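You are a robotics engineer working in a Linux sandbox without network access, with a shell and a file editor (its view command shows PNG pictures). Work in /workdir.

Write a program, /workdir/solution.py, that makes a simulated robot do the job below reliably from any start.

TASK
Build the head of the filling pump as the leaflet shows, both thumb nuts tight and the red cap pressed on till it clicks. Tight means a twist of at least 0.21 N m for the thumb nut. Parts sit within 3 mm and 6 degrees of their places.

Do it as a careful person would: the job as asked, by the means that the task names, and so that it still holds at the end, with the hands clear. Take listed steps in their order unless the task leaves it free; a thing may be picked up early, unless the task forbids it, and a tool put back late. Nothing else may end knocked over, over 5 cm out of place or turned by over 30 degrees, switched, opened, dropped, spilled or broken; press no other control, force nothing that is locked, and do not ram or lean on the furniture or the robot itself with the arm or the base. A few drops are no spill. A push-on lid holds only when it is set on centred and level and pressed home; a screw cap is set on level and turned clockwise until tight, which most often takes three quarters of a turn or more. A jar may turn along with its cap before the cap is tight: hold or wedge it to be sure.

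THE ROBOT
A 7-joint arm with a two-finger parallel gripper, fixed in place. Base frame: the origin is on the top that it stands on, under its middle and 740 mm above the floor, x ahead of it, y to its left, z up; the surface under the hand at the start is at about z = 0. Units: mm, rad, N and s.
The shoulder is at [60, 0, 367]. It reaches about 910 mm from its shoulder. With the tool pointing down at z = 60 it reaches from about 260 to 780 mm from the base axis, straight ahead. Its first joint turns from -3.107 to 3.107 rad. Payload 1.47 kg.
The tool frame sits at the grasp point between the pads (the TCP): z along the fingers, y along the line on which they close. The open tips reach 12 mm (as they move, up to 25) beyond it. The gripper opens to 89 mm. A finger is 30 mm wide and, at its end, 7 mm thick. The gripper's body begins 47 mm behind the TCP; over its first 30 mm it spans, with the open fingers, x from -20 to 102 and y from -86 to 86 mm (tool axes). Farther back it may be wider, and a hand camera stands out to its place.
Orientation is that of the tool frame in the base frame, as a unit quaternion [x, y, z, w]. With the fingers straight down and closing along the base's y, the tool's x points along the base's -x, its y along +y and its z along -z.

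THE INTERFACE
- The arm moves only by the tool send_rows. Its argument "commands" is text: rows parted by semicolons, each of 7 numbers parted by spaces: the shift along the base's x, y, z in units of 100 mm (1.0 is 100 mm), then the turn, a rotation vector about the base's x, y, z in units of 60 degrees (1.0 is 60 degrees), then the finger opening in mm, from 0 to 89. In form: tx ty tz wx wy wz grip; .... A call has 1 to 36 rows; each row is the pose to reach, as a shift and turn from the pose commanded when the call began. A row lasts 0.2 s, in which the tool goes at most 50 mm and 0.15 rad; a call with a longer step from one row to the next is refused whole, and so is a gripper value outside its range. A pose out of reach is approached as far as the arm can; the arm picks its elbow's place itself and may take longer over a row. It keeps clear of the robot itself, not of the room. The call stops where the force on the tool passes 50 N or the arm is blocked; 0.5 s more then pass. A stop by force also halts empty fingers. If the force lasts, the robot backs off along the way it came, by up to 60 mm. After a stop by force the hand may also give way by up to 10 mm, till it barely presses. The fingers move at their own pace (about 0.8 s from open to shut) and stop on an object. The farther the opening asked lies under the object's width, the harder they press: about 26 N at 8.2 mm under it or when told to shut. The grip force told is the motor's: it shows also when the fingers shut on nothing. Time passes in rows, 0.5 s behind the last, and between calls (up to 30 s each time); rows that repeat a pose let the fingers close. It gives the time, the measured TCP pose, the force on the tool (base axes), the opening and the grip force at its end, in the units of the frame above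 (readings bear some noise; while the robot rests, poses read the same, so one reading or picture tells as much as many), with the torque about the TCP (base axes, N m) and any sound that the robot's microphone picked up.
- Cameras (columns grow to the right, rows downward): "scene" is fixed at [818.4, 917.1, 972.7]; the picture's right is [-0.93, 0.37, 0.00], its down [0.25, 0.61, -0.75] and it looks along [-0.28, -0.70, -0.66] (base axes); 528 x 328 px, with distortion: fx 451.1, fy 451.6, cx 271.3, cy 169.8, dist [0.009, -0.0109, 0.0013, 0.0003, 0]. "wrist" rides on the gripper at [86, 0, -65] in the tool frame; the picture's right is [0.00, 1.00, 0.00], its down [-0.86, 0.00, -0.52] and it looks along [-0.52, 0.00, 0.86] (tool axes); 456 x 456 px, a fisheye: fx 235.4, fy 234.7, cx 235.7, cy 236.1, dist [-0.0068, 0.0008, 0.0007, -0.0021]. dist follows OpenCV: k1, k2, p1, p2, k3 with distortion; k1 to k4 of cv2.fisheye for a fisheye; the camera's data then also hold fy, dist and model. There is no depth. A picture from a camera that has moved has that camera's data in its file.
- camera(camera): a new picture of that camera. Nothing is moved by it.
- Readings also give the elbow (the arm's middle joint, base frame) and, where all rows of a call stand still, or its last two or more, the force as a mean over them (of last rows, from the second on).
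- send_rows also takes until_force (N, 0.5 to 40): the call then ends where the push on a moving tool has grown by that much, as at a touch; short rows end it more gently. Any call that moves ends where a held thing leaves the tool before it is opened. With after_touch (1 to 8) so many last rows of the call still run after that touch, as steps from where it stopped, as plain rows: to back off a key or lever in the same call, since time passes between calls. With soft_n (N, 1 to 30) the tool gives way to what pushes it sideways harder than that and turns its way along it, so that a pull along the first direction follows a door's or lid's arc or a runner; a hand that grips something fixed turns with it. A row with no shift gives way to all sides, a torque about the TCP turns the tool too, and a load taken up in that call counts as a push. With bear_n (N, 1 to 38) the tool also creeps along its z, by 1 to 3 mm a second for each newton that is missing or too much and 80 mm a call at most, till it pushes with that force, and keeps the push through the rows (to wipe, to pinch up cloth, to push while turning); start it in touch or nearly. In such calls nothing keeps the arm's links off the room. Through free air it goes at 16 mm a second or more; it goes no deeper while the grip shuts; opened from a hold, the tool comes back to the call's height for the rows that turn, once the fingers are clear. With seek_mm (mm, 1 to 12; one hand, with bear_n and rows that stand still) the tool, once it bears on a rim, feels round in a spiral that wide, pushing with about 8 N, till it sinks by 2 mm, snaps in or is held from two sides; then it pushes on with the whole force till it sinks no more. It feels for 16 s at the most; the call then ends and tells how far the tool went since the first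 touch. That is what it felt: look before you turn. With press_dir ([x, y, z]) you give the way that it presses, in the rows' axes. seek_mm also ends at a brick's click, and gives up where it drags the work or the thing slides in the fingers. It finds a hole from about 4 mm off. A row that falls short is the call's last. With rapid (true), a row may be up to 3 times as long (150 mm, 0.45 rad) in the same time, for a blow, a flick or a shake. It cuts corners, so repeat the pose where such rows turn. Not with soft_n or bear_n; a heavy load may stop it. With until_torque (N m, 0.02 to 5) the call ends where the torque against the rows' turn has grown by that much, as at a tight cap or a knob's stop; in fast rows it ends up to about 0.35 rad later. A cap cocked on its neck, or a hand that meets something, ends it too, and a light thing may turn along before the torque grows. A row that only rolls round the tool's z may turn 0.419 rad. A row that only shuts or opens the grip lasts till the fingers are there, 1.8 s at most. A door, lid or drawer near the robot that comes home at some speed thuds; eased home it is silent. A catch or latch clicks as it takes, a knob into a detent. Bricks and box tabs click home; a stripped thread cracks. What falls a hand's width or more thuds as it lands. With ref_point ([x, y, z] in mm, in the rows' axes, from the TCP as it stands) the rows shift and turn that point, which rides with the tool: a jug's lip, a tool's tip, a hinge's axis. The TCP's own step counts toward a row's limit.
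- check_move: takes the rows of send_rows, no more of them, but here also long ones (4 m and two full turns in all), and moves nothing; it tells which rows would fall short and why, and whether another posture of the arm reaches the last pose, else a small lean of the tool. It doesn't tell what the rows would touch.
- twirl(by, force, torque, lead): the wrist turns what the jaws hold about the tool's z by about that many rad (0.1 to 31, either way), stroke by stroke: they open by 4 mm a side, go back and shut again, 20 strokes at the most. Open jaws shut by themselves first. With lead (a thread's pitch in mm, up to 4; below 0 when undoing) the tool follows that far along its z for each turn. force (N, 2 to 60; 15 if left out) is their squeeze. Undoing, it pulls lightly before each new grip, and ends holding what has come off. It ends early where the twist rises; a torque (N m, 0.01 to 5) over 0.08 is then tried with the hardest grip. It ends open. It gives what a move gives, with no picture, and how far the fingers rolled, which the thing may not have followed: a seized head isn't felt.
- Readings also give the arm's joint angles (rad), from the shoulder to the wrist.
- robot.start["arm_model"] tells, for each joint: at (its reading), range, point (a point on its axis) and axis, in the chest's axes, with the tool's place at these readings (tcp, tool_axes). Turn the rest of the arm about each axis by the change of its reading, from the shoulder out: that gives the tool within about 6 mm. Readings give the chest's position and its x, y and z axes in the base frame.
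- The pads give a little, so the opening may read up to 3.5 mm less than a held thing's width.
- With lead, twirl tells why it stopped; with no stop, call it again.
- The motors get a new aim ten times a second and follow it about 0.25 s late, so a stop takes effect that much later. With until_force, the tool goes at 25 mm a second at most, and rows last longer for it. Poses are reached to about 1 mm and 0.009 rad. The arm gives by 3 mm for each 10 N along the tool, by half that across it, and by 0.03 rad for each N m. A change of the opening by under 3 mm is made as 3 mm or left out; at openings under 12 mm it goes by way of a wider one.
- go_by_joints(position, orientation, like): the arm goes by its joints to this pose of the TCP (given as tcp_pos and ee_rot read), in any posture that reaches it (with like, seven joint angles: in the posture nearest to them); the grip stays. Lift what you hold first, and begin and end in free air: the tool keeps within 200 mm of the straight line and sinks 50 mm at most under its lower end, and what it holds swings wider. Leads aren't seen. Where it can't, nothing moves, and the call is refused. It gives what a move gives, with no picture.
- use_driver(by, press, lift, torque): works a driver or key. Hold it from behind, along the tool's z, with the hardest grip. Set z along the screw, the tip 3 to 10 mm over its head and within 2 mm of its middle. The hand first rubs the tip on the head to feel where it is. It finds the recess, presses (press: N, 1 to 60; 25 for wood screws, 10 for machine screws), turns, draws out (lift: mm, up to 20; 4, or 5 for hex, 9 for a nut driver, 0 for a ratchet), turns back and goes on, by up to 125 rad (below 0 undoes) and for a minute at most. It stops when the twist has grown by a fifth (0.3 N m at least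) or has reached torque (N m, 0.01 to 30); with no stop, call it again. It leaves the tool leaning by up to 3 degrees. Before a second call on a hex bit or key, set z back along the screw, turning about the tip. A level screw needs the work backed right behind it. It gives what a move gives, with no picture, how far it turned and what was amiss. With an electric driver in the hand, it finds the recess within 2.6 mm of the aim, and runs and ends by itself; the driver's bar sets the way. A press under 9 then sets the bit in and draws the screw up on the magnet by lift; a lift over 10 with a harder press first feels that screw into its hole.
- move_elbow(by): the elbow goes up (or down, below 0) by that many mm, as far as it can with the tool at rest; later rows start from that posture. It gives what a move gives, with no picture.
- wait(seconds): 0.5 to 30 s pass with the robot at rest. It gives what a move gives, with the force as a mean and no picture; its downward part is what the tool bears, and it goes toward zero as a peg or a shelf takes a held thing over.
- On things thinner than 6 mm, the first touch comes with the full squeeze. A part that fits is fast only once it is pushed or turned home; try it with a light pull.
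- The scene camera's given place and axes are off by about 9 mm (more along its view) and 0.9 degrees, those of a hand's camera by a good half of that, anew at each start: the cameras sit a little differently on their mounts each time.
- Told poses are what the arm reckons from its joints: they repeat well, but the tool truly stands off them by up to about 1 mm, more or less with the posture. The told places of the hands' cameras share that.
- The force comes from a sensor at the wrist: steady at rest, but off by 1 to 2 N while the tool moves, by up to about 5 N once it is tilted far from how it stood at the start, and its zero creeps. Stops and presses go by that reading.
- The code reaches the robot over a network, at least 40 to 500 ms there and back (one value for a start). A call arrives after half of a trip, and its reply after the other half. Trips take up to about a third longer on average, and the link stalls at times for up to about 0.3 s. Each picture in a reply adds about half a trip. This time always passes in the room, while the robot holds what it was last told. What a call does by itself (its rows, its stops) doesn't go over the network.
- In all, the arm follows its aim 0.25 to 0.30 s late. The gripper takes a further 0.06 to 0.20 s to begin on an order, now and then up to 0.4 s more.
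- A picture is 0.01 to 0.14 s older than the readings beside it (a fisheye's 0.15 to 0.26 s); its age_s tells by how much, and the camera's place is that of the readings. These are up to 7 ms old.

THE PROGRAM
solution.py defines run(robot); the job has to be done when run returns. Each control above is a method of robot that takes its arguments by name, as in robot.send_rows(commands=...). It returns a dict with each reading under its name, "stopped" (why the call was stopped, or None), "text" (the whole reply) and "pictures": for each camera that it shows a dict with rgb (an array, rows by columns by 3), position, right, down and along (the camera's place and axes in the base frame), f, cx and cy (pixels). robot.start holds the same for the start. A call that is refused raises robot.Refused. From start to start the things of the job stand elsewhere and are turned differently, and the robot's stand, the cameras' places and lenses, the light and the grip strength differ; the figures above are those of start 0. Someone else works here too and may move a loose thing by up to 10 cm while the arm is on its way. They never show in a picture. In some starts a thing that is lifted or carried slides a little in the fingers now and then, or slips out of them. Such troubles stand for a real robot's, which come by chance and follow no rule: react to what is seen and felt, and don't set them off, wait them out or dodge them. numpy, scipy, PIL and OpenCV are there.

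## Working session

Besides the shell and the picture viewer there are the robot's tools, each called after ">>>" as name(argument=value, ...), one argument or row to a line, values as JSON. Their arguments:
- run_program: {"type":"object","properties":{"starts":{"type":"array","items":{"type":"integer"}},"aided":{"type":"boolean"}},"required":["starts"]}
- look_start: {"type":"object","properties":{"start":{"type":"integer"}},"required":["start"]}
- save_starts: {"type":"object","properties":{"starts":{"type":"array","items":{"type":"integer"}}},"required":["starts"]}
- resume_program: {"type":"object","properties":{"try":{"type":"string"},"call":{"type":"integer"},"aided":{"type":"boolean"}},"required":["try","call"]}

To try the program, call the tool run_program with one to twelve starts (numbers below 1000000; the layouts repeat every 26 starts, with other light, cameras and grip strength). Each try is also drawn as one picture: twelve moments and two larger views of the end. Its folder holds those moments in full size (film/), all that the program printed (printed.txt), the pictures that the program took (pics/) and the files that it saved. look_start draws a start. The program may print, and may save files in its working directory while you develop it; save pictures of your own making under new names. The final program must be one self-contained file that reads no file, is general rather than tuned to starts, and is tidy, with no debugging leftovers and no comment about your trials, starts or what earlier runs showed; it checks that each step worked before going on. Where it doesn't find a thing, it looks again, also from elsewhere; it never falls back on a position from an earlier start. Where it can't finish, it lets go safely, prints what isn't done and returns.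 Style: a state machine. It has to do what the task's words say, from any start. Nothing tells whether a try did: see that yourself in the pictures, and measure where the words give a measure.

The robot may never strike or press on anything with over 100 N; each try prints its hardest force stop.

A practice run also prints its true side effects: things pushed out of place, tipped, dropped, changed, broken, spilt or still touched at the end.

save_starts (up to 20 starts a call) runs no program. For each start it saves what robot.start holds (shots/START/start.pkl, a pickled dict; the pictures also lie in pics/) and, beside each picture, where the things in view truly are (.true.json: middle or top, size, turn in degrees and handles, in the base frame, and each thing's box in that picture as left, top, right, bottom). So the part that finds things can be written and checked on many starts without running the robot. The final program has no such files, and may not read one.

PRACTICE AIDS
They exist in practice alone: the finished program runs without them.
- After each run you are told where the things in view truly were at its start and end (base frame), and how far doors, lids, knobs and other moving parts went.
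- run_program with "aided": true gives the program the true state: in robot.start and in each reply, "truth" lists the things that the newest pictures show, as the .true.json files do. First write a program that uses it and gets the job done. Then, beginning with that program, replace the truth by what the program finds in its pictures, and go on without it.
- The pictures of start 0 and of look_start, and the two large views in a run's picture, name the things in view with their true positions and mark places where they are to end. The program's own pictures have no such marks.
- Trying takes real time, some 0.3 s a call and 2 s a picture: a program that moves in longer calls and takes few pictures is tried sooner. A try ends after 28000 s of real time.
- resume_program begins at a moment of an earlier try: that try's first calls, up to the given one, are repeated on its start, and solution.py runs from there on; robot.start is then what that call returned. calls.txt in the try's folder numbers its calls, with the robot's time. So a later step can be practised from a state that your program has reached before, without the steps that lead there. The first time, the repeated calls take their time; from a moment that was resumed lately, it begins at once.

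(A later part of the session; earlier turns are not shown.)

```bash
cd /workdir && cat src/30_kinematics.py src/40_arm.py src/50_planner.py
```

```text
# ---------------------------------------------------------------- the arm's chain

SHOULDER = np.array([60.0, 0.0, 367.0])
UPPER_ARM = np.array([52.5, 0.0, 293.0])
FOREARM = np.array([-77.5, 0.0, 342.5])
WRIST = np.array([-76.0, 0.0, 247.0])
ELBOW_SWING = 110.0


def about(axis, angles):
    cross = np.cross(np.eye(3), np.eye(3)[axis])
    return np.eye(3) + np.multiply.outer(np.sin(angles), cross) + np.multiply.outer(1 - np.cos(angles), cross @ cross)


def chain(q):
    """Elbow, wrist and tool frame at these joint angles."""
    upper = about(2, q[0]) @ about(1, q[1]) @ about(2, q[2])
    fore = upper @ about(1, q[3])
    hand = fore @ about(2, q[4]) @ about(1, q[5])
    elbow = SHOULDER + upper @ UPPER_ARM
    wrist = elbow + fore @ FOREARM
    return elbow, wrist, Pose(wrist + hand @ WRIST, hand @ about(2, q[6] + np.pi))


def postures(tool, limits):
    """Sets of joint angles that give this tool frame, with the elbow on top and the wrist not rolled over."""
    q7 = np.linspace(*limits[6], 360)
    hand = tool.R @ about(2, -q7 - np.pi)
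    reach = tool.p - hand @ WRIST - SHOULDER
    a, b = np.linalg.norm(UPPER_ARM), np.linalg.norm(FOREARM)
    bend = ((reach ** 2).sum(1) - a * a - b * b) / (2 * a * b)
    q4 = np.arccos(np.clip(bend, -1, 1)) + np.arctan2(*UPPER_ARM[::2]) - np.arctan2(*FOREARM[::2])
    in_fore = about(1, -q4) @ UPPER_ARM + FOREARM
    in_hand = np.einsum("nij,ni->nj", hand, reach)
    sine = -in_hand[:, 1] / np.minimum(in_fore[:, 0], -1e-6)
    q5 = np.arcsin(np.clip(sine, -1, 1))
    q6 = wrap(np.arctan2(in_fore[:, 0] * np.cos(q5), in_fore[:, 2]) - np.arctan2(in_hand[:, 0], in_hand[:, 2]))
    upper = hand @ about(1, -q6) @ about(2, -q5) @ about(1, -q4)
    side = np.where(upper[:, 2, 0] > 0, -1, 1)
    q1 = np.arctan2(side * upper[:, 1, 2], side * upper[:, 0, 2])
    q2 = side * np.arccos(np.clip(upper[:, 2, 2], -1, 1))
    q3 = np.arctan2(side * upper[:, 2, 1], -side * upper[:, 2, 0])
    elbow, sideways = upper @ UPPER_ARM, unit(np.cross(UP, reach))
    on_top = (np.abs((elbow * sideways).sum(1)) < ELBOW_SWING) & ((np.cross(elbow, reach) * sideways).sum(1) > 0)
    q = np.stack([q1, q2, q3, q4, q5, q6, q7], 1)[(np.abs(bend) < 1) & (np.abs(sine) < 0.97) & on_top]
    return q[((q >= limits[:, 0]) & (q <= limits[:, 1])).all(1)]


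def strain(q, limits):
    """How awkward postures are: elbow swung out, wrist rolled over, joints near their ends."""
    room = np.minimum(q - limits[:, 0], limits[:, 1] - q)
    swing = np.abs(np.sin(q[:, 2]) * np.sin(q[:, 1]))
    return (0.25 * q[:, 2] ** 2 + 1.5 * swing ** 2 + 0.3 * q[:, 4] ** 2 + 0.03 * q[:, 6] ** 2
            + 25 * (np.maximum(0.3 - room, 0) ** 2).sum(1))


def best_posture(tool, limits, like=None):
    """The easiest joint angles for a tool frame (the last kept near `like`) and their strain; None if out of reach."""
    q = postures(tool, limits)
    if not len(q):
        return None, np.inf
    effort = strain(q, limits)
    best = np.argmin(effort if like is None else effort + (q[:, 6] - like[6]) ** 2)
    return q[best], effort[best]


def hand_frame(position, heading, tilt=0.0):
    """Fingers down, the camera looking along `heading`; tilt leans the fingers that way too."""
    return Pose(position, about(2, heading) @ about(1, np.pi - tilt))
# ---------------------------------------------------------------- the controls

class Stuck(Exception):
    """A move could not be planned, was refused or did not get where it should."""


class Arm:
    """The robot's controls in terms of frames, and its latest readings."""

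    def __init__(self, robot):
        self.robot = robot
        self.limits = np.array(robot.start["arm_model"]["range"])
        self.mount = np.zeros(6)
        self.note(robot.start)
        self.opening = self.gap
        self.first_view = View(robot.start["pictures"]["wrist"], self.tool, self.gap, self.mount)
        self.camera = self.tool.inverse() @ self.first_view.told

    def note(self, reply):
        self.tool = Pose(reply["tcp_pos"], Rotation.from_quat(reply["ee_rot"]).as_matrix())
        self.gap, self.joints = reply["finger_gap"], np.array(reply["joint angles"])
        self.stopped, self.heard = reply["stopped"] or "", str(reply.get("heard") or "")
        return reply

    def call(self, control, **arguments):
        try:
            return getattr(self.robot, control)(**arguments)
        except self.robot.Refused as refusal:
            raise Stuck(str(refusal)) from refusal

    def look(self):
        return View(self.call("camera", camera="wrist")["pictures"]["wrist"], self.tool, self.gap, self.mount)

    def send(self, frames, **options):
        """Goes through the frames, a row each. True unless it was stopped or fell short."""
        for first in range(0, len(frames), 36):
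            rows = [[*(frame.p - self.tool.p) / 100,
                     *Rotation.from_matrix(frame.R @ self.tool.R.T).as_rotvec() * 3 / np.pi, self.opening]
                    for frame in frames[first:first + 36]]
            commands = "; ".join(" ".join(f"{value:.5f}" for value in row) for row in rows)
            self.note(self.call("send_rows", commands=commands, **options))
            if self.stopped or self.tool.apart(frames[first + len(rows) - 1])[0] > 4:
                return False
        return True

    def move(self, target, step=15.0, **options):
        """Goes straight to the target, by `step` mm a row."""
        return self.send(strides(self.tool, target, step), **options)

    def shift(self, by, step, **options):
        return self.move(self.tool.shifted(by), step, **options)

    def trim(self, target):
        """Takes out what a move left between the tool and its target."""
        for _ in range(2):
            distance, angle = self.tool.apart(target)
            if distance > 0.3 or angle > 0.006:
                self.move(target, 3.0, until_force=8)

    def fingers(self, opening):
        self.opening = float(np.clip(opening, 0, 89))
        self.send([self.tool] * 2)

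    def swing(self, joints):
        """Goes to a posture joint by joint, or else takes the tool along the same way by rows."""
        target = chain(joints)[2]
        try:
            self.note(self.call("go_by_joints", position=target.p.tolist(), like=joints.tolist(),
                                orientation=Rotation.from_matrix(target.R).as_quat().tolist()))
        except Stuck:
            count = int(np.abs(joints - self.joints).sum() / 0.04) + 2
            self.send([chain(stop)[2] for stop in np.linspace(self.joints, joints, count)[1:]])
        return not self.stopped and self.tool.apart(target)[0] < 8

    def twirl(self, **options):
        reply = self.note(self.call("twirl", **options))
        self.opening = self.gap
        return reply["text"]
# ---------------------------------------------------------------- planning

LIFT = 95.0
TRAVEL_ROOM = 20.0
STEEPEST = 1.45

# A way leads from a frame of the tool out to free air: its frames, in the tool's, and the posture at its end.
Way = collections.namedtuple("Way", "cost frames joints")
# A frame of the tool at a part, with a way for the open hand and one for the hand with the part in it.
Stance = collections.namedtuple("Stance", "cost tool open_way loaded_way")
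Plan = collections.namedtuple("Plan", "cost grip pick")


def tilt_cost(tilt):
    return np.where(tilt < STEEPEST, 1.2 * tilt ** 2, np.inf)


def bearing(point):
    return np.arctan2(point[1] - SHOULDER[1], point[0] - SHOULDER[0])


def ring_frame(angle, radius=390.0, tilt=-0.3):
    """High over the table, with the camera on the outer side."""
    return hand_frame(SHOULDER * [1, 1, 0] + polar(radius, angle, 345), angle + np.pi, tilt)


def room_round(body, others, enough):
    """The free distance round a body, counted up to `enough`."""
    for other in others:
        enough = body.clearance(other, enough)
        if enough < -3:
            break
    return enough


def ways_out(tool, rise):
    """The corners of ways from a tool frame to free air: up, leaning away from the arm, back, or aside first."""
    top, outward = rise * UP, bearing(tool.p)
    yield [tool.shifted(top)]
    for back in (-40 * tool.R[:, 2], -90 * tool.R[:, 2]):
        yield [tool.shifted(back), tool.shifted(back * [1, 1, 0] + top)]
    for lean in (0.15, 0.3):
        leaning = Pose(tool.p, turn(polar(lean, outward + QUARTER)) @ tool.R)
        yield [tool.shifted(0.15 * top), leaning.shifted(0.65 * top), leaning.shifted(top)]
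    for length, angle in itertools.product((15, 40, 90), outward + np.radians([0, 45, -45, 90, -90, 135, -135, 180])):
        yield [tool.shifted(shift) for shift in (4 * UP, polar(length, angle, 4), polar(length, angle, rise))]


def lowest(body):
    return (body.shape.wire @ body.pose.R[2]).min() + body.pose.p[2]


class Planner:
    """Finds postures and ways that keep hand, arm and load clear of these bodies, and off the shunned frames."""

    def __init__(self, arm, bodies, shunned=()):
        self.arm, self.bodies, self.shunned, self.strains = arm, bodies, shunned, {}

    def arm_room(self, joints):
        elbow, wrist, _ = chain(joints)
        points = np.linspace(elbow, wrist, 10)
        return min(points[:, 2].min(), *(body.shape.nearest(body.pose.local(points), 90)
                                         for body in self.bodies if body.shape is not COLUMN)) - 50

    def effort(self, tool):
        """What it costs the arm to hold the tool so."""
        key, tilt = (*np.round(tool.p / 12), *np.round(tool.R[:, ::2].ravel() * 30)), np.pi - tool.lean
        if key not in self.strains:
            self.strains[key] = best_posture(tool, self.arm.limits)[1] if tilt < STEEPEST else np.inf
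        return tilt_cost(tilt) + 0.5 * self.strains[key]

    def strain_along(self, frames):
        """How much the arm's strain grows while the tool goes through the frames, and its last posture."""
        joints, first = best_posture(frames[0], self.arm.limits)
        worst = first
        for frame in frames:
            last, (joints, effort) = joints, best_posture(frame, self.arm.limits, joints)
            if joints is None or np.abs(joints - last)[3:].max() > 0.5 or self.arm_room(joints) < 0:
                return np.inf, None
            worst = max(worst, effort)
        return worst - first, joints

    def way_out(self, tool, loads, ways, bound):
        """The easiest of the ways on which each load (shape, hold, bodies, room) keeps that room to those bodies."""
        best = None
        for count, way in enumerate(ways):
            cost = 0.1 * (len(way) - 1)
            if best and count > 4:
                break
            if cost < bound and room_round(Body(loads[0][0], way[-1]), self.bodies, 9.0) > 8:
                frames = [frame for a, b in itertools.pairwise([tool, *way]) for frame in strides(a, b, 14, 0.1)]
                if all(room_round(Body(shape, frame @ hold), others, 2.0) > room
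                       for frame in frames for shape, hold, others, room in loads):
                    effort, joints = self.strain_along([tool, *frames[::-2][::-1]])
                    if cost + 0.5 * effort < bound:
                        best = Way(cost + 0.5 * effort, [tool.inverse() @ frame for frame in way], joints)
                        bound = best.cost - 0.1
        return best

    def tightness(self, tool, grip, hand, bound):
        """What it costs to work at a tool frame: for the arm, for want of room and for want of a view."""
        if self.effort(tool) >= bound or any(far < 25 and angle < 0.45 for far, angle in map(tool.apart, self.shunned)):
            return np.inf
        headroom = lowest(Body(hand_at(round(grip.width)), tool))
        room = room_round(Body(hand, tool), self.bodies, 12.0) if headroom > 1.2 else 0
        if room < 1.5:
            return np.inf
        pinched = tool([(0, 0, fingertip(grip.width) + beyond) for beyond in (-8, 2)])
        hidden = np.any([body.hides(pinched, tool(self.arm.camera.p)) for body in self.bodies], axis=0)
        return self.effort(tool) + 0.4 * max(0, 4 - headroom) + 2 / room - 2 / 12 + 0.6 * hidden.mean()

    def stance(self, grip, places, part, rise, bound):
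        """The best stance for the grip on a part in one of these frames; with `part` given, to pick that up."""
        hand = hand_at(round(grip.width + (PICK_ROOM if part else RELEASE_ROOM)))
        tools = [place @ grip.tool for place in places]
        ranked = sorted(((self.tightness(tool, grip, hand, bound), tool) for tool in tools), key=lambda pair: pair[0])
        for cost, tool in itertools.takewhile(lambda pair: pair[0] < bound, ranked[:5]):
            ways = list(itertools.islice(ways_out(tool, rise), None if part else 1))
            way = loaded = self.way_out(tool, [(hand, Pose(), self.bodies + [part] * bool(part), 1.2)], ways, bound - cost)
            if way and part:
                others = [body for body in self.bodies if part.clearance(body, 0.0) > -4]
                loads = [(hand_at(round(grip.width)), Pose(), self.bodies, 1.2),
                         (part.shape, tool.inverse() @ part.pose, others, room_round(part, others, 2.0) - 0.5)]
                loaded = self.way_out(tool, loads, ways, bound - cost - way.cost)
            if loaded:
                return Stance(cost + way.cost + loaded.cost, tool, way, loaded)
        return None

    def put(self, grip, places, rise, bound=np.inf):
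        return self.stance(grip, places, None, rise, bound)

    def plan(self, part, places, rise, rivals=25):
        """The best grip by which to pick the part up and bring it to one of the places, of the first and some rivals."""
        kind, best = part.kind, None
        starts = [part.pose @ alike for alike in kind.alike]
        pointing = np.array([grip.tool.R[:, 2] for grip in kind.grips])
        floors = np.array([grip.cost for grip in kind.grips])
        for frames in (starts, places):
            downward = (-pointing @ np.array([frame.R[2] for frame in frames]).T).max(1)
            floors += tilt_cost(np.arccos(np.clip(downward, -1, 1)))
        for index in np.argsort(floors, kind="stable"):
            grip, bound = kind.grips[index], best.cost - 0.1 if best else 10.0
            if floors[index] >= bound or best and rivals <= 0:
                break
            pick = self.stance(grip, starts, part, LIFT, bound - grip.cost)
            put = pick and self.put(grip, places, rise, bound - grip.cost - pick.cost)
            rivals -= bool(best)
            if put:
                best = Plan(grip.cost + pick.cost + put.cost, grip, pick)
        return best

    def route(self, goal, gap, load):
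        """Postures to pass through, joint by joint, from the arm's present one to the goal."""
        start, limits = self.arm.joints, self.arm.limits

        def room(joints):
            tool = chain(joints)[2]
            pieces = [Body(hand_at(round(gap)), tool)] + ([Body(load.shape, tool @ load.pose)] if load else [])
            return min(self.arm_room(joints) + TRAVEL_ROOM,
                       *(min(room_round(piece, self.bodies, TRAVEL_ROOM), lowest(piece)) for piece in pieces))

        ends = [(chain(joints)[2].p, room(joints)) for joints in (start, goal)]

        def passable(a, b):
            for joints in np.linspace(a, b, int(np.abs(b - a).max() / 0.04) + 4)[1:-1]:
                place = chain(joints)[2].p
                needed = min(free - 2 + 0.15 * np.linalg.norm(place - end) for end, free in ends)
                if room(joints) < min(needed, TRAVEL_ROOM - 1):
                    return False
            return True

        def raised(joints, height):
            tool = chain(joints)[2]
            return best_posture(tool.shifted(max(0, height - tool.p[2]) * UP), limits, joints)[0]

        def on_ring(joints, height):
            tool = chain(joints)[2]
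            return best_posture(Pose(ring_frame(bearing(tool.p)).p * [1, 1, 0] + height * UP, tool.R), limits, joints)[0]

        routes = [[start, goal]]
        for height in (170, 230, 290, 360):
            firsts, lasts = ([detour(joints, height) for detour in (raised, on_ring)] for joints in (start, goal))
            routes += [[start, stop, goal] for stop in firsts + lasts]
            routes += [[start, first, last, goal] for first in firsts for last in lasts]
        for route in routes:
            if all(stop is not None for stop in route) and all(passable(a, b) for a, b in itertools.pairwise(route)):
                return [joints for a, b in itertools.pairwise(route) if np.abs(b - a).max() > 0.005
                        for joints in np.linspace(a, b, int(np.abs(b - a)[:6].max() / 1.1) + 2)[1:]]
        raise Stuck("no clear way")

    def vantage(self, spot, distance, used):
        """Joint angles from which the camera looks down on the spot, from elsewhere than the eyes used so far."""
        around = spot + np.concatenate([polar(radius, spread(0, 2 * np.pi, 8)) for radius in (15, 50, 100)])
        choices = []
        for heading, tilt in itertools.product(spread(0, 2 * np.pi, 12), (-0.3, 0.0, 0.35, 0.7)):
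            frame = hand_frame((0, 0, 0), heading, tilt)
            camera = frame @ self.arm.camera
            ray = camera.R @ unit([0, -0.25, 1])
            eye = spot - distance * ray
            tool = frame.shifted(eye - camera.p)
            joints, effort = best_posture(tool, self.arm.limits)
            if joints is not None:
                hidden = np.any([body.hides(around, eye) for body in self.bodies], axis=0).mean()
                again = sum(np.exp(-np.linalg.norm(eye - other) / 120) for other in used)
                choices.append((0.5 * effort + 2 * (1 + ray[2]) + 3 * hidden + 3 * again, tool, joints))
        for _, tool, joints in sorted(choices, key=lambda choice: choice[0]):
            if room_round(Body(hand_at(89), tool), self.bodies, 30.0) > 25 and self.arm_room(joints) > 10:
                return joints
        return None
```

```bash
cd /workdir && cat dev/hook.py dev/build.py dev/lib.py; cat dev/t37.py dev/t25.py; ls dev runs; cat dev/sb.sh
```

```text
# ===== DEV HOOK
import pickle as _pk, time as _tm, traceback as _tb
_LOG=[]; _OUT=[]; _S={'a':None,'state':'','t':0,'calls':0}
def _p(*a):
    _OUT.append('%3d %4.0f '%(_S['calls'],_S['t'])+' '.join(str(x) for x in a))
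print=_p
def _f(v,n=1): return '['+' '.join('%.*f'%(n,x) for x in np.ravel(v))+']'
def _pp(P): return (P.p.copy(),P.R.copy()) if P is not None else None
class _R:
    def __init__(s,r): s.r=r; s.start=r.start; s.Refused=r.Refused
    def __getattr__(s,n):
        def call(**k):
            _S['calls']+=1
            try: rep=getattr(s.r,n)(**k)
            except s.r.Refused as e:
                _p('  REFUSED',n,str(e)[:300],'from',_f(_S['a'].arm.joints,2),'to',_f(k.get('like',[]),2)); raise
            _S['t']=rep.get('time_s',_S['t']); a=_S['a']
            if n=='camera':
                p=dict(rep['pictures']['wrist']); p.update(tcp=a.arm.tool.p.tolist(),quat=Rotation.from_matrix(a.arm.tool.R).as_quat().tolist(),gap=a.arm.gap,truth=rep.get('truth'),
                    note=dict(state=_S['state'],mount=a.arm.mount.copy(),hold=_pp(a.hold),goal=_pp(a.goal),kind=a.part and a.part.kind.name,part=a.part and _pp(a.part.pose),housing=a.table.housing and _pp(a.table.housing.pose),
                    fixed=[_pp(b.pose) for b in a.table.fixed],loose=[(b.kind.name,_pp(b.pose)) for b in a.table.loose],fitted=[(b.kind.name,_pp(b.pose)) for b in a.table.fitted],call=_S['calls']))
                _LOG.append(p); _p('  pic',len(_LOG)-1)
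            else:
                opt={x:y for x,y in k.items() if x not in('commands','position','orientation','like')}
                short='approached as far' in rep['text']
                if rep['stopped'] or rep.get('heard') or short or n=='twirl' or 'soft_n' in k or 'bear_n' in k:
                    _p('  ',n,' '.join('%s=%s'%(x[:5],y) for x,y in opt.items()),_f(rep['tcp_pos']),'F',_f(rep['ft_force']),'T',_f(rep['torque'],3),'gap',rep['finger_gap'],rep['finger_force'],(rep['stopped'] or '')[:60 if 'force on the tool changed' not in (rep['stopped'] or '') else 18],rep.get('heard') or '',('SHORT q '+_f(rep['joint angles'],2)+' '+rep['text'][max(0,rep['text'].find('approached as far')-150):][:320].replace('\n',' ')) if short else '',rep.get('fingers rolled',''))
                if n=='go_by_joints':
                    d=np.abs(np.array(rep['joint angles'])-k['like']).max()
                    if d>0.15 and abs(k['like'][1])>0.15: _p('   posture off',_f(k['like'],2),_f(rep['joint angles'],2))
            return rep
        return call
def _wrap(name):
    f=getattr(Assembly,name)
    def g(self):
        _S['state']=name; t0=_tm.process_time()
        _p('==',name,len(self.table.fitted),'tcp',_f(self.arm.tool.p,0))
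        if name=='approach':
            pl=self.plan; w=[pl.pick.tool]
            _p('  ',self.part.kind.name,_f(self.part.middle),'cost %.2f tilt %.0f'%(pl.cost,np.degrees(np.pi-w[0].lean)),'tips',_f(pl.grip.tool((0,0,fingertip(pl.grip.width)))),'w',pl.grip.width,'ways',len(pl.pick.open_way.frames),len(pl.pick.loaded_way.frames),'q',_f(pl.pick.open_way.joints,2))
        if name in('release','press') and self.hold:
            P=self.arm.tool@self.hold; _p('   ended off goal (housing axes)',self.part.kind.name,_f(self.table.housing.pose.R.T@(P.p-self.goal.p),2),'ang %.1f'%np.degrees(P.apart(self.goal)[1]),'toolx',_f(self.table.housing.pose.R.T@self.arm.tool.R[:,0]))
        r=f(self)
        if name=='measure': _p('   housing',_f(self.table.housing.pose.p,2),'%.2f'%np.degrees(self.table.housing.pose.yaw),'mount',_f(self.arm.mount[:3],2),_f(self.arm.mount[3:]*1000)); _p('   loose',[(p.kind.name,_f(p.middle[:2],0)) for p in self.table.loose])
        if _tm.process_time()-t0>8: _p('   cpu %.0f'%(_tm.process_time()-t0))
        return r
    setattr(Assembly,name,g)
for _n in _STATES: _wrap(_n)
_fih=fit_in_hand
def fit_in_hand(kind,hold,view,*a):
    r=h=_fih(kind,hold,view,*a); m=kind.shape.middle
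    tr=[t for t in (_LOG[-1]['truth'] or []) if np.linalg.norm(np.array(t['centre'])-view.tool(h(m)))<40 and t['size'][2]<200]
    tr.sort(key=lambda t:np.linalg.norm(np.array(t['centre'])-view.tool(h(m))))
    _p('   hold',kind.name,'d',_f(h(m)-hold(m),2),_f(np.degrees(Rotation.from_matrix(h.R@hold.R.T).as_rotvec())),'s %.2f'%support(Body(kind.shape,view.tool@h),[view],*a)[0],*[('true-est',_f(view.tool.local(t['centre'])-h(m)),'tilt',t['tilt']) for t in tr[:1]])
    return r
_sb=Assembly.setback
def _setback(self,reason,state):
    if isinstance(reason,Exception) and not isinstance(reason,Stuck): _p('CRASH',_tb.format_exc())
    return _sb(self,reason,state)
Assembly.setback=_setback
_fu=fit_upright
def fit_upright(shape,pose,views,others,shifts):
    r=_fu(shape,pose,views,others,shifts)
    if _S['state']=='verify': _p('   seat',len(views),_f([x[0] for x in r[:8]],2),'h %.1f'%(r[0][1].p[2]-pose.p[2]))
    return r
_fol=Table.follow
def _follow(self,part,view):
    b=part.pose; r=_fol(self,part,view)
    if r is False or part is _S['a'].part: _p('   follow',part.kind.name,r,_f(part.pose.p-b.p),'s %.2f'%support(part,[view],self.bodies(part))[0])
    return r
Table.follow=_follow
_add=Table.add
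def _add2(self,part,views):
    _p('   add',part.kind.name,_f(part.middle,0),'zaxis',_f(part.pose.R[:,2]),'b %.2f'%belief(part,views,self.bodies())); _add(self,part,views)
Table.add=_add2
def run(robot):
    import builtins
    t0=_tm.time()
    try:
        a=Assembly(_R(robot)); _S['a']=a; a.run()
    except Exception:
        _p('CRASH',_tb.format_exc())
    finally:
        _pk.dump(_LOG,open('log.pkl','wb')); open('trace.txt','w').write('\n'.join(_OUT)+'\n')
        sb=[l[18:70] for l in _OUT if 'Setback' in l]
        builtins.print(_OUT[-1][-300:],'| real %.0f cpu %.0f'%(_tm.time()-t0,_tm.process_time()),'| setbacks',len(sb))
import glob,sys,re
s='\n\n'.join(open(f).read() for f in sorted(glob.glob('src/*.py')))
s=s.replace('Rotation\n\n\n\n','Rotation\n\n')
if 'dev' in sys.argv:
    body=s[s.index('    # The states'):]
    states=[n for n in re.findall(r'    def (\w+)\(self\):',body)]
    s+='\n_STATES=%r\n'%states+open('dev/hook.py').read()
    for a in sys.argv[2:]: s+=open(a).read()
open('solution.py','w').write(s)
compile(s,'solution.py','exec'); print(len(s.splitlines()),'lines')
import sys,pickle,glob,time; sys.path.insert(0,'dev')
exec(compile(''.join(open(f).read()+'\n\n' for f in sorted(glob.glob('src/*.py'))),'solution','exec'))
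from mont import mont
np.set_printoptions(precision=2,suppress=True,linewidth=160)
def load(run,mount=None):
    L=pickle.load(open(run+'/log.pkl','rb')); mount=np.zeros(6) if mount is None else mount; out=[]
    for c in L:
        if c.get('model')!='fisheye': continue
        v=View(c,Pose(c['tcp'],Rotation.from_quat(c['quat']).as_matrix()),c['gap'],mount); v.truth=c.get('truth'); v.note=c.get('note'); out.append(v)
    return out
def truth(views):
    T={}
    for v in views:
        for t in v.truth or []: T[(t['name'],tuple(t['centre']))]=t
    return list(T.values())
def overlay(v,bodies,zoom=3,pad=14,others=(),crop=True,r=1):
    uv=np.concatenate([v.pixels(b.pose(v.outline(b,others)[:,0])) for b in bodies])
    if not len(uv): uv=np.concatenate([v.pixels(b.pose(b.shape.wire)) for b in bodies])
    lo=np.clip(uv.min(0)-pad,0,440).astype(int); hi=np.clip(uv.max(0)+pad,lo+8,456).astype(int)
    if not crop: lo=np.array([0,0]); hi=np.array([456,456])
    im=cv2.resize(v.rgb[lo[1]:hi[1],lo[0]:hi[0],::-1].astype(np.uint8),None,fx=zoom,fy=zoom,interpolation=cv2.INTER_CUBIC)
    for p in (uv-lo+0.5)*zoom-0.5: cv2.circle(im,(int(round(p[0])),int(round(p[1]))),r,(0,255,255),-1)
    return im
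TSH={'roller pin':(PIN,0,4),'pump roller':(ROLLER,0,0),'rotor star':(STAR,6.5,0),'curved track':(TRACK,-22.5,0),'tube guide':(GUIDE,0,0),'pump cover':(COVER,0,0),'thumb nut':(NUT,0,0),'shaft cap':(CAP,0,0),'pin block':(PIN_BLOCK,0,0),'leaflet':(LEAFLET,0,0)}
def tbody(t):
    sh,dy,z=TSH[t['name']]
    return Body(sh,Pose.flat(*t['centre'][:2],t['foot_top_z'][0],np.radians(t['yaw']))@Pose((0,dy,0)))
def scene(s):
    R=pickle.load(open('dev/h.pkl','rb'))[s]
    V=load(f'runs/011_start{s}',R[2].copy())
    return V,Body(HOUSING,Pose.flat(*R[0][:2],0,R[1])),Body(LEAFLET,Pose.flat(*R[3][:2],0,R[4]))
KN={k.name:k for k in KINDS}
class _Rb:
    class Refused(Exception): pass
    start=pickle.load(open('shots/0/start.pkl','rb'))
def restore(v,joints=None):
    n=v.note; a=Assembly(_Rb); t=a.table; a.arm.mount[:]=n['mount']; v.mount=a.arm.mount
    t.housing=Body(HOUSING,Pose(*n['housing'])); t.fixed=[*ROBOT,t.housing,Body(BACKDROP,t.housing.pose)]+[Body(LEAFLET,Pose(*p)) for p in n['fixed'][3:][-1:]]
    t.loose=[Part(KN[k],Pose(*p)) for k,p in n['loose']]; t.fitted=[Part(KN[k],Pose(*p)) for k,p in n['fitted']]
    a.arm.tool=v.tool; a.arm.gap=40; a.arm.joints=best_posture(v.tool,a.arm.limits)[0] if joints is None else np.array(joints)
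    if n['kind']: a.part=Part(KN[n['kind']],Pose(*n['part']))
    a.hold=n['hold'] and Pose(*n['hold'])
    return a
TK={'roller pin':PIN_KIND,'pump roller':ROLLER_KIND,'rotor star':STAR_KIND,'curved track':TRACK_KIND,'tube guide':GUIDE_KIND,'pump cover':COVER_KIND,'thumb nut':NUT_KIND,'shaft cap':CAP_KIND,'pin block':BLOCK_KIND}
def layouts():
    import os
    D=pickle.load(open('dev/layouts.pkl','rb')) if os.path.exists('dev/layouts.pkl') else {}
    for f in sorted(glob.glob('runs/*/log.pkl')):
        s=int(f.split('start')[1].split('/')[0]); run=f[:-8]
        if s%26 in D or int(f[5:8])<11: continue
        if f[5:8]=='011': V,H,Lf=scene(s); D[s%26]=((H.pose.p,H.pose.R),[(Lf.pose.p,Lf.pose.R)],truth(V)); continue
        V=load(run); n=[v for v in V if v.note['housing'] and v.note['state'] not in('survey','measure')]
        if n and V[0].truth: D[s%26]=(n[0].note['housing'],n[0].note['fixed'][3:],truth(V[:9]))
    pickle.dump(D,open('dev/layouts.pkl','wb')); return D

def mkview(c):
    v=View(c,Pose(c['tcp'],Rotation.from_quat(c['quat']).as_matrix()),c['gap'],c['note']['mount']); v.truth=c.get('truth'); v.note=c['note']; return v
def bodies_of(n):
    H=Body(HOUSING,Pose(*n['housing']))
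    return [*ROBOT,H]+[Body(LEAFLET,Pose(*p)) for p in n['fixed'][3:][-1:]]+[Part(KN[k],Pose(*p)) for k,p in n['loose']+n['fitted']]
TN={v.name:k for k,v in TK.items()}
def true_middle(v,kind,near,reach=25):
    ts=[t for t in v.truth or [] if t['name']==TN[kind.name]]
    if not ts: return None
    ps=[tbody(t).pose(kind.shape.middle) if t['tilt']<5 else np.array(t['centre']) for t in ts]
    p=min(ps,key=lambda p:np.linalg.norm(p-near))
    return p if np.linalg.norm(p-near)<reach else None
def table_of(s):
    h,lf,T=layouts()[s]; t=Table(); t.housing=H=Body(HOUSING,Pose(*h)); t.fixed=[*ROBOT,H,Body(BACKDROP,H.pose)]+[Body(LEAFLET,Pose(*p)) for p in lf]
    for x in T:
        if x['name']=='leaflet': continue
        p=Part(TK[x['name']],tbody(x).pose)
        if not p.kind.folds: p.pose=Pose(p.pose.p,H.pose.R)
        if not any(o.kind is p.kind and o.pose.apart(p.pose)[0]<5 for o in t.loose): t.loose.append(p); t.occupied.append(p.middle)
    return t
def near_part(t,x,y): return min(t.loose,key=lambda p:np.linalg.norm(p.middle[:2]-(x,y)))
def topview(bodies,centre,reach=250,scale=1.0):
    n=int(2*reach*scale); im=np.full((n,n,3),255,np.uint8)
    for b in bodies:
        w=b.pose(b.shape.wire); w=w[w[:,2]<260]
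        for p in w:
            c=(int(255*min(1,p[2]/150)),0,int(255*(1-min(1,p[2]/150)))) if p[2]>=0 else (0,0,0)
            cv2.circle(im,(int((-(p[1]-centre[1])+reach)*scale),int((-(p[0]-centre[0])+reach)*scale)),0,c,-1)
    return im
# run:pic ... -> pictures with all believed loose parts drawn
exec(open('dev/lib.py').read())
ims=[]; cache={}
for a in sys.argv[1:]:
    run,i=a.split(':')
    if run not in cache: cache[run]=[c for c in pickle.load(open('runs/'+run+'/log.pkl','rb')) if c.get('model')=='fisheye']
    for j in i.split(','):
        v=mkview(cache[run][int(j)]); n=v.note
        B=[Part(KN[k],Pose(*p)) for k,p in n['loose']] or [Body(HOUSING,Pose(*n['housing']))]
        if n['hold']: B.append(Part(KN[n['kind']],v.tool@Pose(*n['hold'])))
        ims.append(overlay(v,B,zoom=1,crop=False,r=0))
mont(ims,'v/a.png',3,1.08)
exec(open('dev/lib.py').read())
ims=[]; cache={}
for a in sys.argv[1:]:
  run,ii=a.split(':')
  if run not in cache: cache[run]=[c for c in pickle.load(open('runs/'+run+'/log.pkl','rb')) if c.get('model')=='fisheye']
  for i in ii.split(','):
    v=mkview(cache[run][int(i)]); n=v.note
    P=v.tool@Pose(*n['hold']) if n['hold'] else Pose(*n['part']); b=Part(KN[n['kind']],P)
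    w=80 if b.shape.radius>25 else 40
    c=v.pixels(b.middle).astype(int); lo=np.clip(c-[w,w],0,456-2*w); z=240/(2*w)*1.5
    im=cv2.resize(v.rgb[lo[1]:lo[1]+2*w,lo[0]:lo[0]+2*w,::-1].astype(np.uint8),None,fx=z,fy=z,interpolation=cv2.INTER_CUBIC)
    for p in (v.pixels(b.pose(v.outline(b,[])[:,0]))-lo+0.5)*z-0.5: cv2.circle(im,(int(round(p[0])),int(round(p[1]))),1,(0,255,255),-1)
    ims.append(im)
mont(ims,'v/a.png',4,1.0)
dev:
base.py
build.py
cam.py
dims.py
e1.py
e2.py
e3.py
e4.py
e5.py
e5h.py
e6.py
e6h.py
e7.py
e8.py
h.pkl
hook.py
ik.py
kin.py
layouts.pkl
lib.py
mont.py
pics013.pkl
probe1.py
probe2.py
r23.pkl
sb.sh
show.py
slides.py
t1.py
t10.py
t11.py
t12.py
t13.py
t14.py
t15.py
t16.py
t17.py
t18.py
t19.py
t2.py
t20.py
t21.py
t22.py
t23.py
t24.py
t25.py
t26.py
t27.py
t28.py
t29.py
t3.py
t30.py
t31.py
t32.py
t33.py
t34.py
t35.py
t36.py
t37.py
t38.py
t4.py
t5.py
t6.py
t7.py
t8.py
t9.py
tab.py

runs:
002_start1
004_start20
005_start20
006_start24
007_start24
008_start20
009_start20
010_start20
011_start26
011_start27
011_start28
011_start29
011_start30
011_start31
011_start32
011_start33
011_start34
011_start35
011_start36
011_start37
012_start33
012_start46
013_start52
013_start53
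013_start54
013_start55
013_start56
013_start57
013_start58
013_start60
013_start66
013_start67
013_start72
013_start76
014_start53
014_start56
014_start57
015_start38
015_start39
015_start42
015_start43
015_start44
015_start45
015_start47
015_start48
015_start49
015_start51
016_start102
016_start79
016_start80
016_start81
016_start83
016_start85
016_start87
016_start92
016_start93
016_start94
016_start97
016_start99
#!/bin/bash
# setbacks, refusals, slides of runs with a prefix
for d in runs/$1_start*; do echo "## $d $(tail -1 $d/trace.txt | cut -c1-60)"; grep -E "Setback|REFUSED|CRASH|cpu|nowhere|left the tool" $d/trace.txt | cut -c1-${2:-170} | awk '{k=substr($0,10,50); if(k!=p) print; p=k}'; done
```

```bash
cd /workdir; grep -n -E "Setback|add |== seek" runs/016_start80/trace.txt | head -30; cat dev/mont.py
```

```text
12: 18   30    add curved track [177 -209 29] zaxis [0.0 0.0 1.0] b 0.73
13: 18   30    add pin block [514 50 8] zaxis [0.0 0.0 1.0] b 0.69
14: 18   30    add roller [435 -153 11] zaxis [0.0 0.0 1.0] b 0.68
15: 18   30    add red cap [185 -437 10] zaxis [0.0 0.0 1.0] b 0.65
16: 18   30    add roller [466 84 11] zaxis [0.0 0.0 1.0] b 0.65
17: 18   30    add roller [629 110 11] zaxis [0.0 0.0 1.0] b 0.52
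18: 18   30    add rotor star [693 64 9] zaxis [0.0 0.0 1.0] b 0.47
19: 18   30    add cover [243 -307 10] zaxis [0.0 0.0 1.0] b 0.44
20: 18   30    add tube guide [682 227 21] zaxis [0.0 0.0 1.0] b 0.40
21: 18   30    add thumb nut [360 -212 8] zaxis [0.0 0.0 1.0] b 0.39
22: 18   30    add thumb nut [-5 -160 8] zaxis [0.0 0.0 1.0] b 0.38
57: 54  132 Setback: the roller pin slipped out over its seat
65: 59  143 Setback: the roller pin is not in its seat
66: 59  143 == seek 1 tcp [424 -118 222]
68: 63  149    add roller pin [180 -188 5] zaxis [0.4 -0.9 0.0] b 0.69
93: 88  204 Setback: things are not where they were
95: 88  204 == seek 2 tcp [192 -230 160]
98: 91  212    add roller pin [103 -108 5] zaxis [1.0 0.0 0.0] b 0.55
105: 94  230 Setback: things are not where they were
107: 94  230 == seek 2 tcp [193 -229 159]
110: 97  235    add roller pin [141 -223 5] zaxis [-0.9 0.4 0.0] b 0.58
119:103  258 Setback: the curved track has gone
126:106  264    add curved track [135 -150 29] zaxis [0.0 0.0 1.0] b 0.74
127:106  264 Setback: things are not where they were
129:106  264 == seek 2 tcp [153 -229 124]
131:109  273    add thumb nut [-2 -160 8] zaxis [0.0 0.0 1.0] b 0.74
132:109  273    add roller pin [338 -102 98] zaxis [0.0 0.0 1.0] b 0.56
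140:112  300    add roller pin [397 -305 22] zaxis [0.0 0.0 1.0] b 0.41
141:112  300 Setback: things are not where they were
151:118  330 Setback: the roller pin has gone
import sys, cv2, numpy as np
def mont(files, out, cols=3, scale=1.0, crop=None):
    ims=[]
    for f in files:
        im=cv2.imread(f) if isinstance(f,str) else f
        if crop: im=im[crop[1]:crop[3],crop[0]:crop[2]]
        im=cv2.resize(im,None,fx=scale,fy=scale,interpolation=cv2.INTER_CUBIC)
        ims.append(im)
    h=max(i.shape[0] for i in ims); w=max(i.shape[1] for i in ims)
    rows=(len(ims)+cols-1)//cols
    M=np.zeros((rows*h,cols*w,3),np.uint8)
    for k,i in enumerate(ims):
        M[k//cols*h:k//cols*h+i.shape[0],k%cols*w:k%cols*w+i.shape[1]]=i
        cv2.putText(M,str(k),(k%cols*w+4,k//cols*h+16),cv2.FONT_HERSHEY_SIMPLEX,0.5,(0,255,255),1)
    cv2.imwrite(out,M)
if __name__=='__main__':
    mont(sys.argv[4:],sys.argv[1],int(sys.argv[2]),float(sys.argv[3]))
```

```bash
cd /workdir && sed -n 40,110p runs/016_start80/trace.txt | cut -c1-200; OMP_NUM_THREADS=1 python dev/t37.py 016_start80:0,2,4,14,15,16,17,18,19
```

```text
 36   96    ended off goal (housing axes) roller pin [-0.03 1.20 0.40] ang 0.2 toolx [-0.0 -1.0 0.0]
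 38  100 == verify 0 tcp [339 -56 205]
 39  100   pic 11
 39  100    seat 1 [0.27 0.27 0.25 0.26 0.27 0.25] h 0.0
 41  104   pic 12
 41  104    seat 2 [0.48 0.48 0.36 0.25 0.29 0.25] h -0.0
 41  104 == choose 1 tcp [366 -47 241]
 41  104 == approach 1 tcp [366 -47 241]
 41  104    roller pin [540.2 81.4 26.0] cost 0.82 tilt 0 tips [0.0 0.0 20.0] w 10 ways 1 1 q [0.15 0.35 0.01 2.17 -0.01 0.62 0.09]
 44  110   pic 13
 45  115 == grasp 1 tcp [540 81 49]
 46  115   pic 14
 46  115    follow roller pin True [-0.2 0.1 0.0] s 0.64
 50  123 == carry 1 tcp [540 82 145]
 51  126 == insert 1 tcp [350 -100 225]
 52  129    send_rows until=6 [350.1 -99.5 159.0] F [0.0 0.3 0.1] T [-0.040 0.020 0.010] gap 0.0 16.9 stopped in row 14: the held thing left the tool; the command   
 52  129 == lose 1 tcp [350 -100 159]
 54  132 Setback: the roller pin slipped out over its seat
 54  132 == verify 1 tcp [350 -99 209]
 55  132   pic 15
 55  132    seat 1 [0.36 0.36 0.24 0.21 0.30 0.31] h -0.0
 57  138   pic 16
 57  138    seat 2 [0.23 0.23 0.17 0.15 0.21 0.18] h 0.0
 59  143   pic 17
 59  143    seat 3 [0.16 0.16 0.13 0.10 0.16 0.12] h -0.0
 59  143 Setback: the roller pin is not in its seat
 59  143 == seek 1 tcp [424 -118 222]
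 63  149   pic 18
 63  149    add roller pin [180 -188 5] zaxis [0.4 -0.9 0.0] b 0.69
 63  149 == choose 1 tcp [334 -37 282]
 63  149 == approach 1 tcp [334 -37 282]
 63  149    roller pin [487.9 20.4 26.0] cost 0.82 tilt 0 tips [0.0 0.0 20.0] w 10 ways 1 1 q [0.03 0.20 0.02 2.40 -0.01 0.54 -0.03]
 66  158   pic 19
 67  164 == grasp 1 tcp [488 21 49]
 68  164   pic 20
 68  164    follow roller pin True [0.1 0.4 0.0] s 0.57
 72  170 == carry 1 tcp [488 22 143]
 73  173 == insert 1 tcp [350 -99 224]
 78  183    send_rows until=6 soft_=2 [350.1 -99.6 127.7] F [0.6 0.2 -0.2] T [0.040 0.010 0.010] gap 9.9 20.9 stopped in row 7:    
 79  185    send_rows until=6 soft_=2 [350.2 -99.7 126.3] F [0.1 0.1 0.0] T [0.020 0.020 0.010] gap 9.9 21.5    
 80  186    send_rows until=6 soft_=2 [350.3 -99.4 122.4] F [-0.2 0.3 -0.1] T [-0.030 -0.020 0.010] gap 9.9 21.7    
 81  188    send_rows until=4 soft_=2 [350.2 -99.4 119.2] F [-0.1 0.0 0.9] T [0.010 -0.020 0.010] gap 9.9 20.8 stopped in row 6:    
 81  188 == release 1 tcp [350 -99 119]
 81  188    ended off goal (housing axes) roller pin [0.28 0.14 -0.10] ang 0.4 toolx [0.9 0.5 0.0]
 83  192 == verify 1 tcp [350 -100 204]
 84  192   pic 21
 84  192    seat 1 [0.57 0.57 0.50 0.37 0.33 0.40] h 0.0
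 84  192 == choose 2 tcp [350 -100 204]
 84  192 == approach 2 tcp [350 -100 204]
 84  192    curved track [176.7 -209.1 29.0] cost 0.83 tilt 10 tips [0.0 49.0 39.6] w 16 ways 1 1 q [-1.17 -0.30 0.04 2.90 0.30 0.63 0.94]
 88  204   pic 22
 88  204    follow curved track True [2.1 0.5 0.0] s 0.76
 88  204    follow roller pin False [0.0 0.0 0.0] s 0.07
 88  204 Setback: things are not where they were
 88  204 == choose 2 tcp [192 -230 160]
 88  204 == seek 2 tcp [192 -230 160]
 91  212   pic 23
 91  212    follow curved track True [-2.2 -0.5 -0.0] s 0.74
 91  212    add roller pin [103 -108 5] zaxis [1.0 0.0 0.0] b 0.55
 91  212 == choose 2 tcp [134 -233 202]
 91  212 == approach 2 tcp [134 -233 202]
 91  212    curved track [176.8 -208.8 29.0] cost 0.83 tilt 10 tips [0.0 49.0 39.6] w 16 ways 1 1 q [-1.15 -0.30 0.02 2.90 0.28 0.63 0.94]
 94  230   pic 24
 94  230    follow curved track True [1.0 0.4 0.0] s 0.76
 94  230    follow roller pin False [0.0 0.0 0.0] s 0.04
 94  230 Setback: things are not where they were
 94  230 == choose 2 tcp [193 -229 159]
 94  230 == seek 2 tcp [193 -229 159]
 97  235   pic 25
 97  235    follow curved track True [-0.9 0.5 0.0] s 0.69
 97  235    add roller pin [141 -223 5] zaxis [-0.9 0.4 0.0] b 0.58Traceback (most recent call last):
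  File "/workdir/dev/t37.py", line 9, in <module>
    B=[Part(KN[k],Pose(*p)) for k,p in n['loose']] or [Body(HOUSING,Pose(*n['housing']))]
                                                                    ~~~~^^^^^^^^^^^^^^^
TypeError: __main__.Pose() argument after * must be an iterable, not NoneType
```

View /workdir/v/a.png

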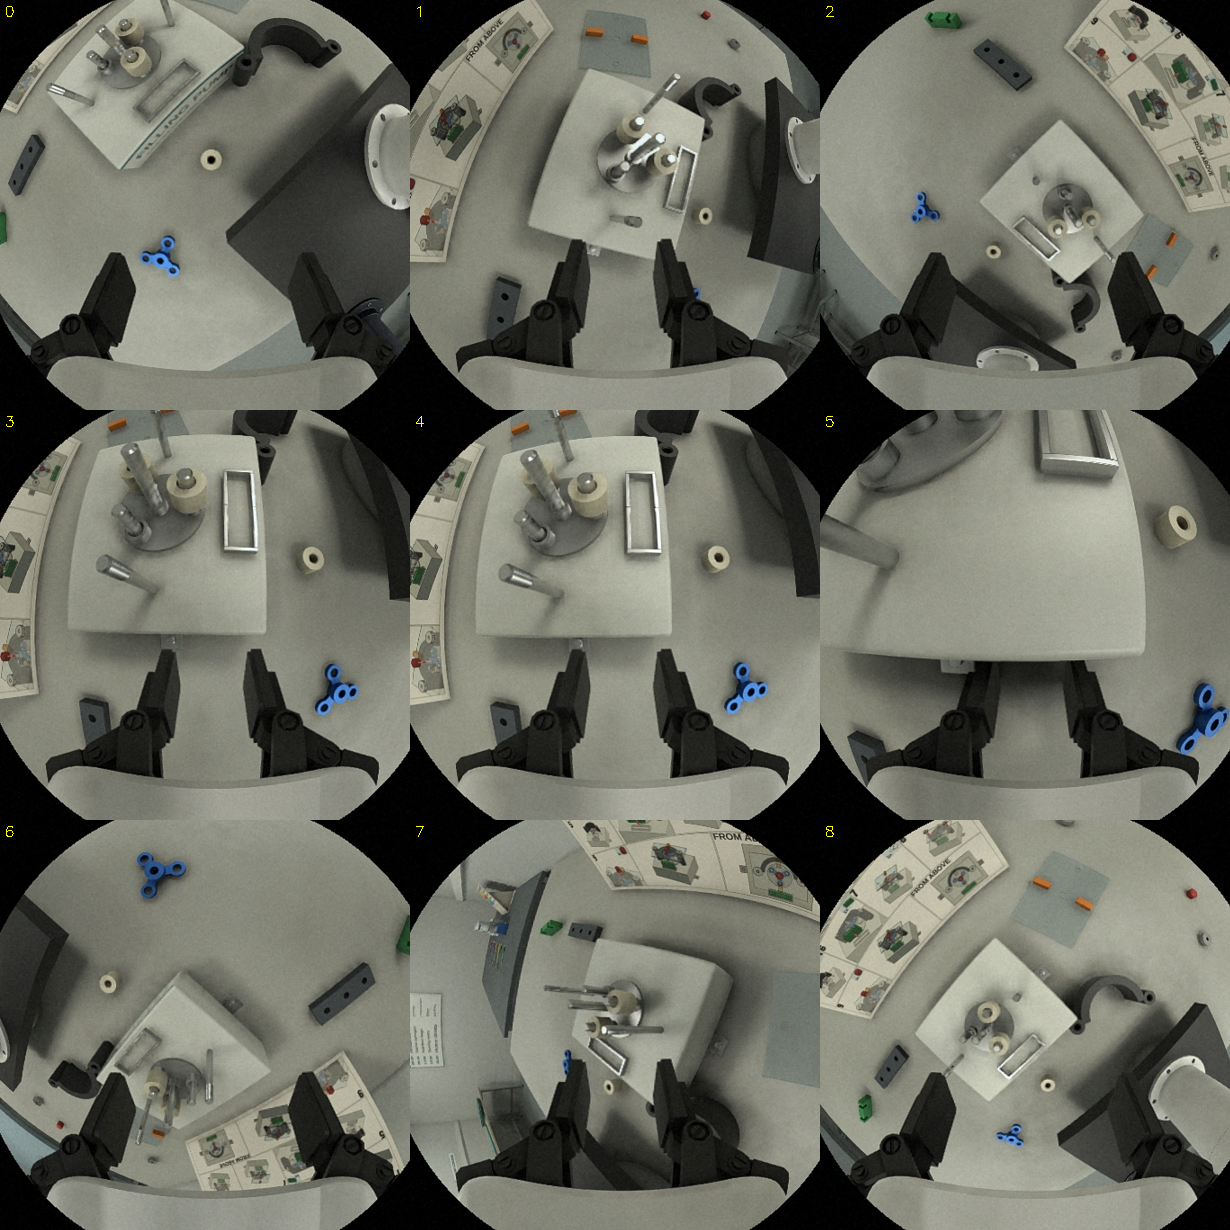

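```bash
cd /workdir && OMP_NUM_THREADS=1 python dev/t37.py 016_start80:15,16,17,18,21,23
```

```text
(no output)
```

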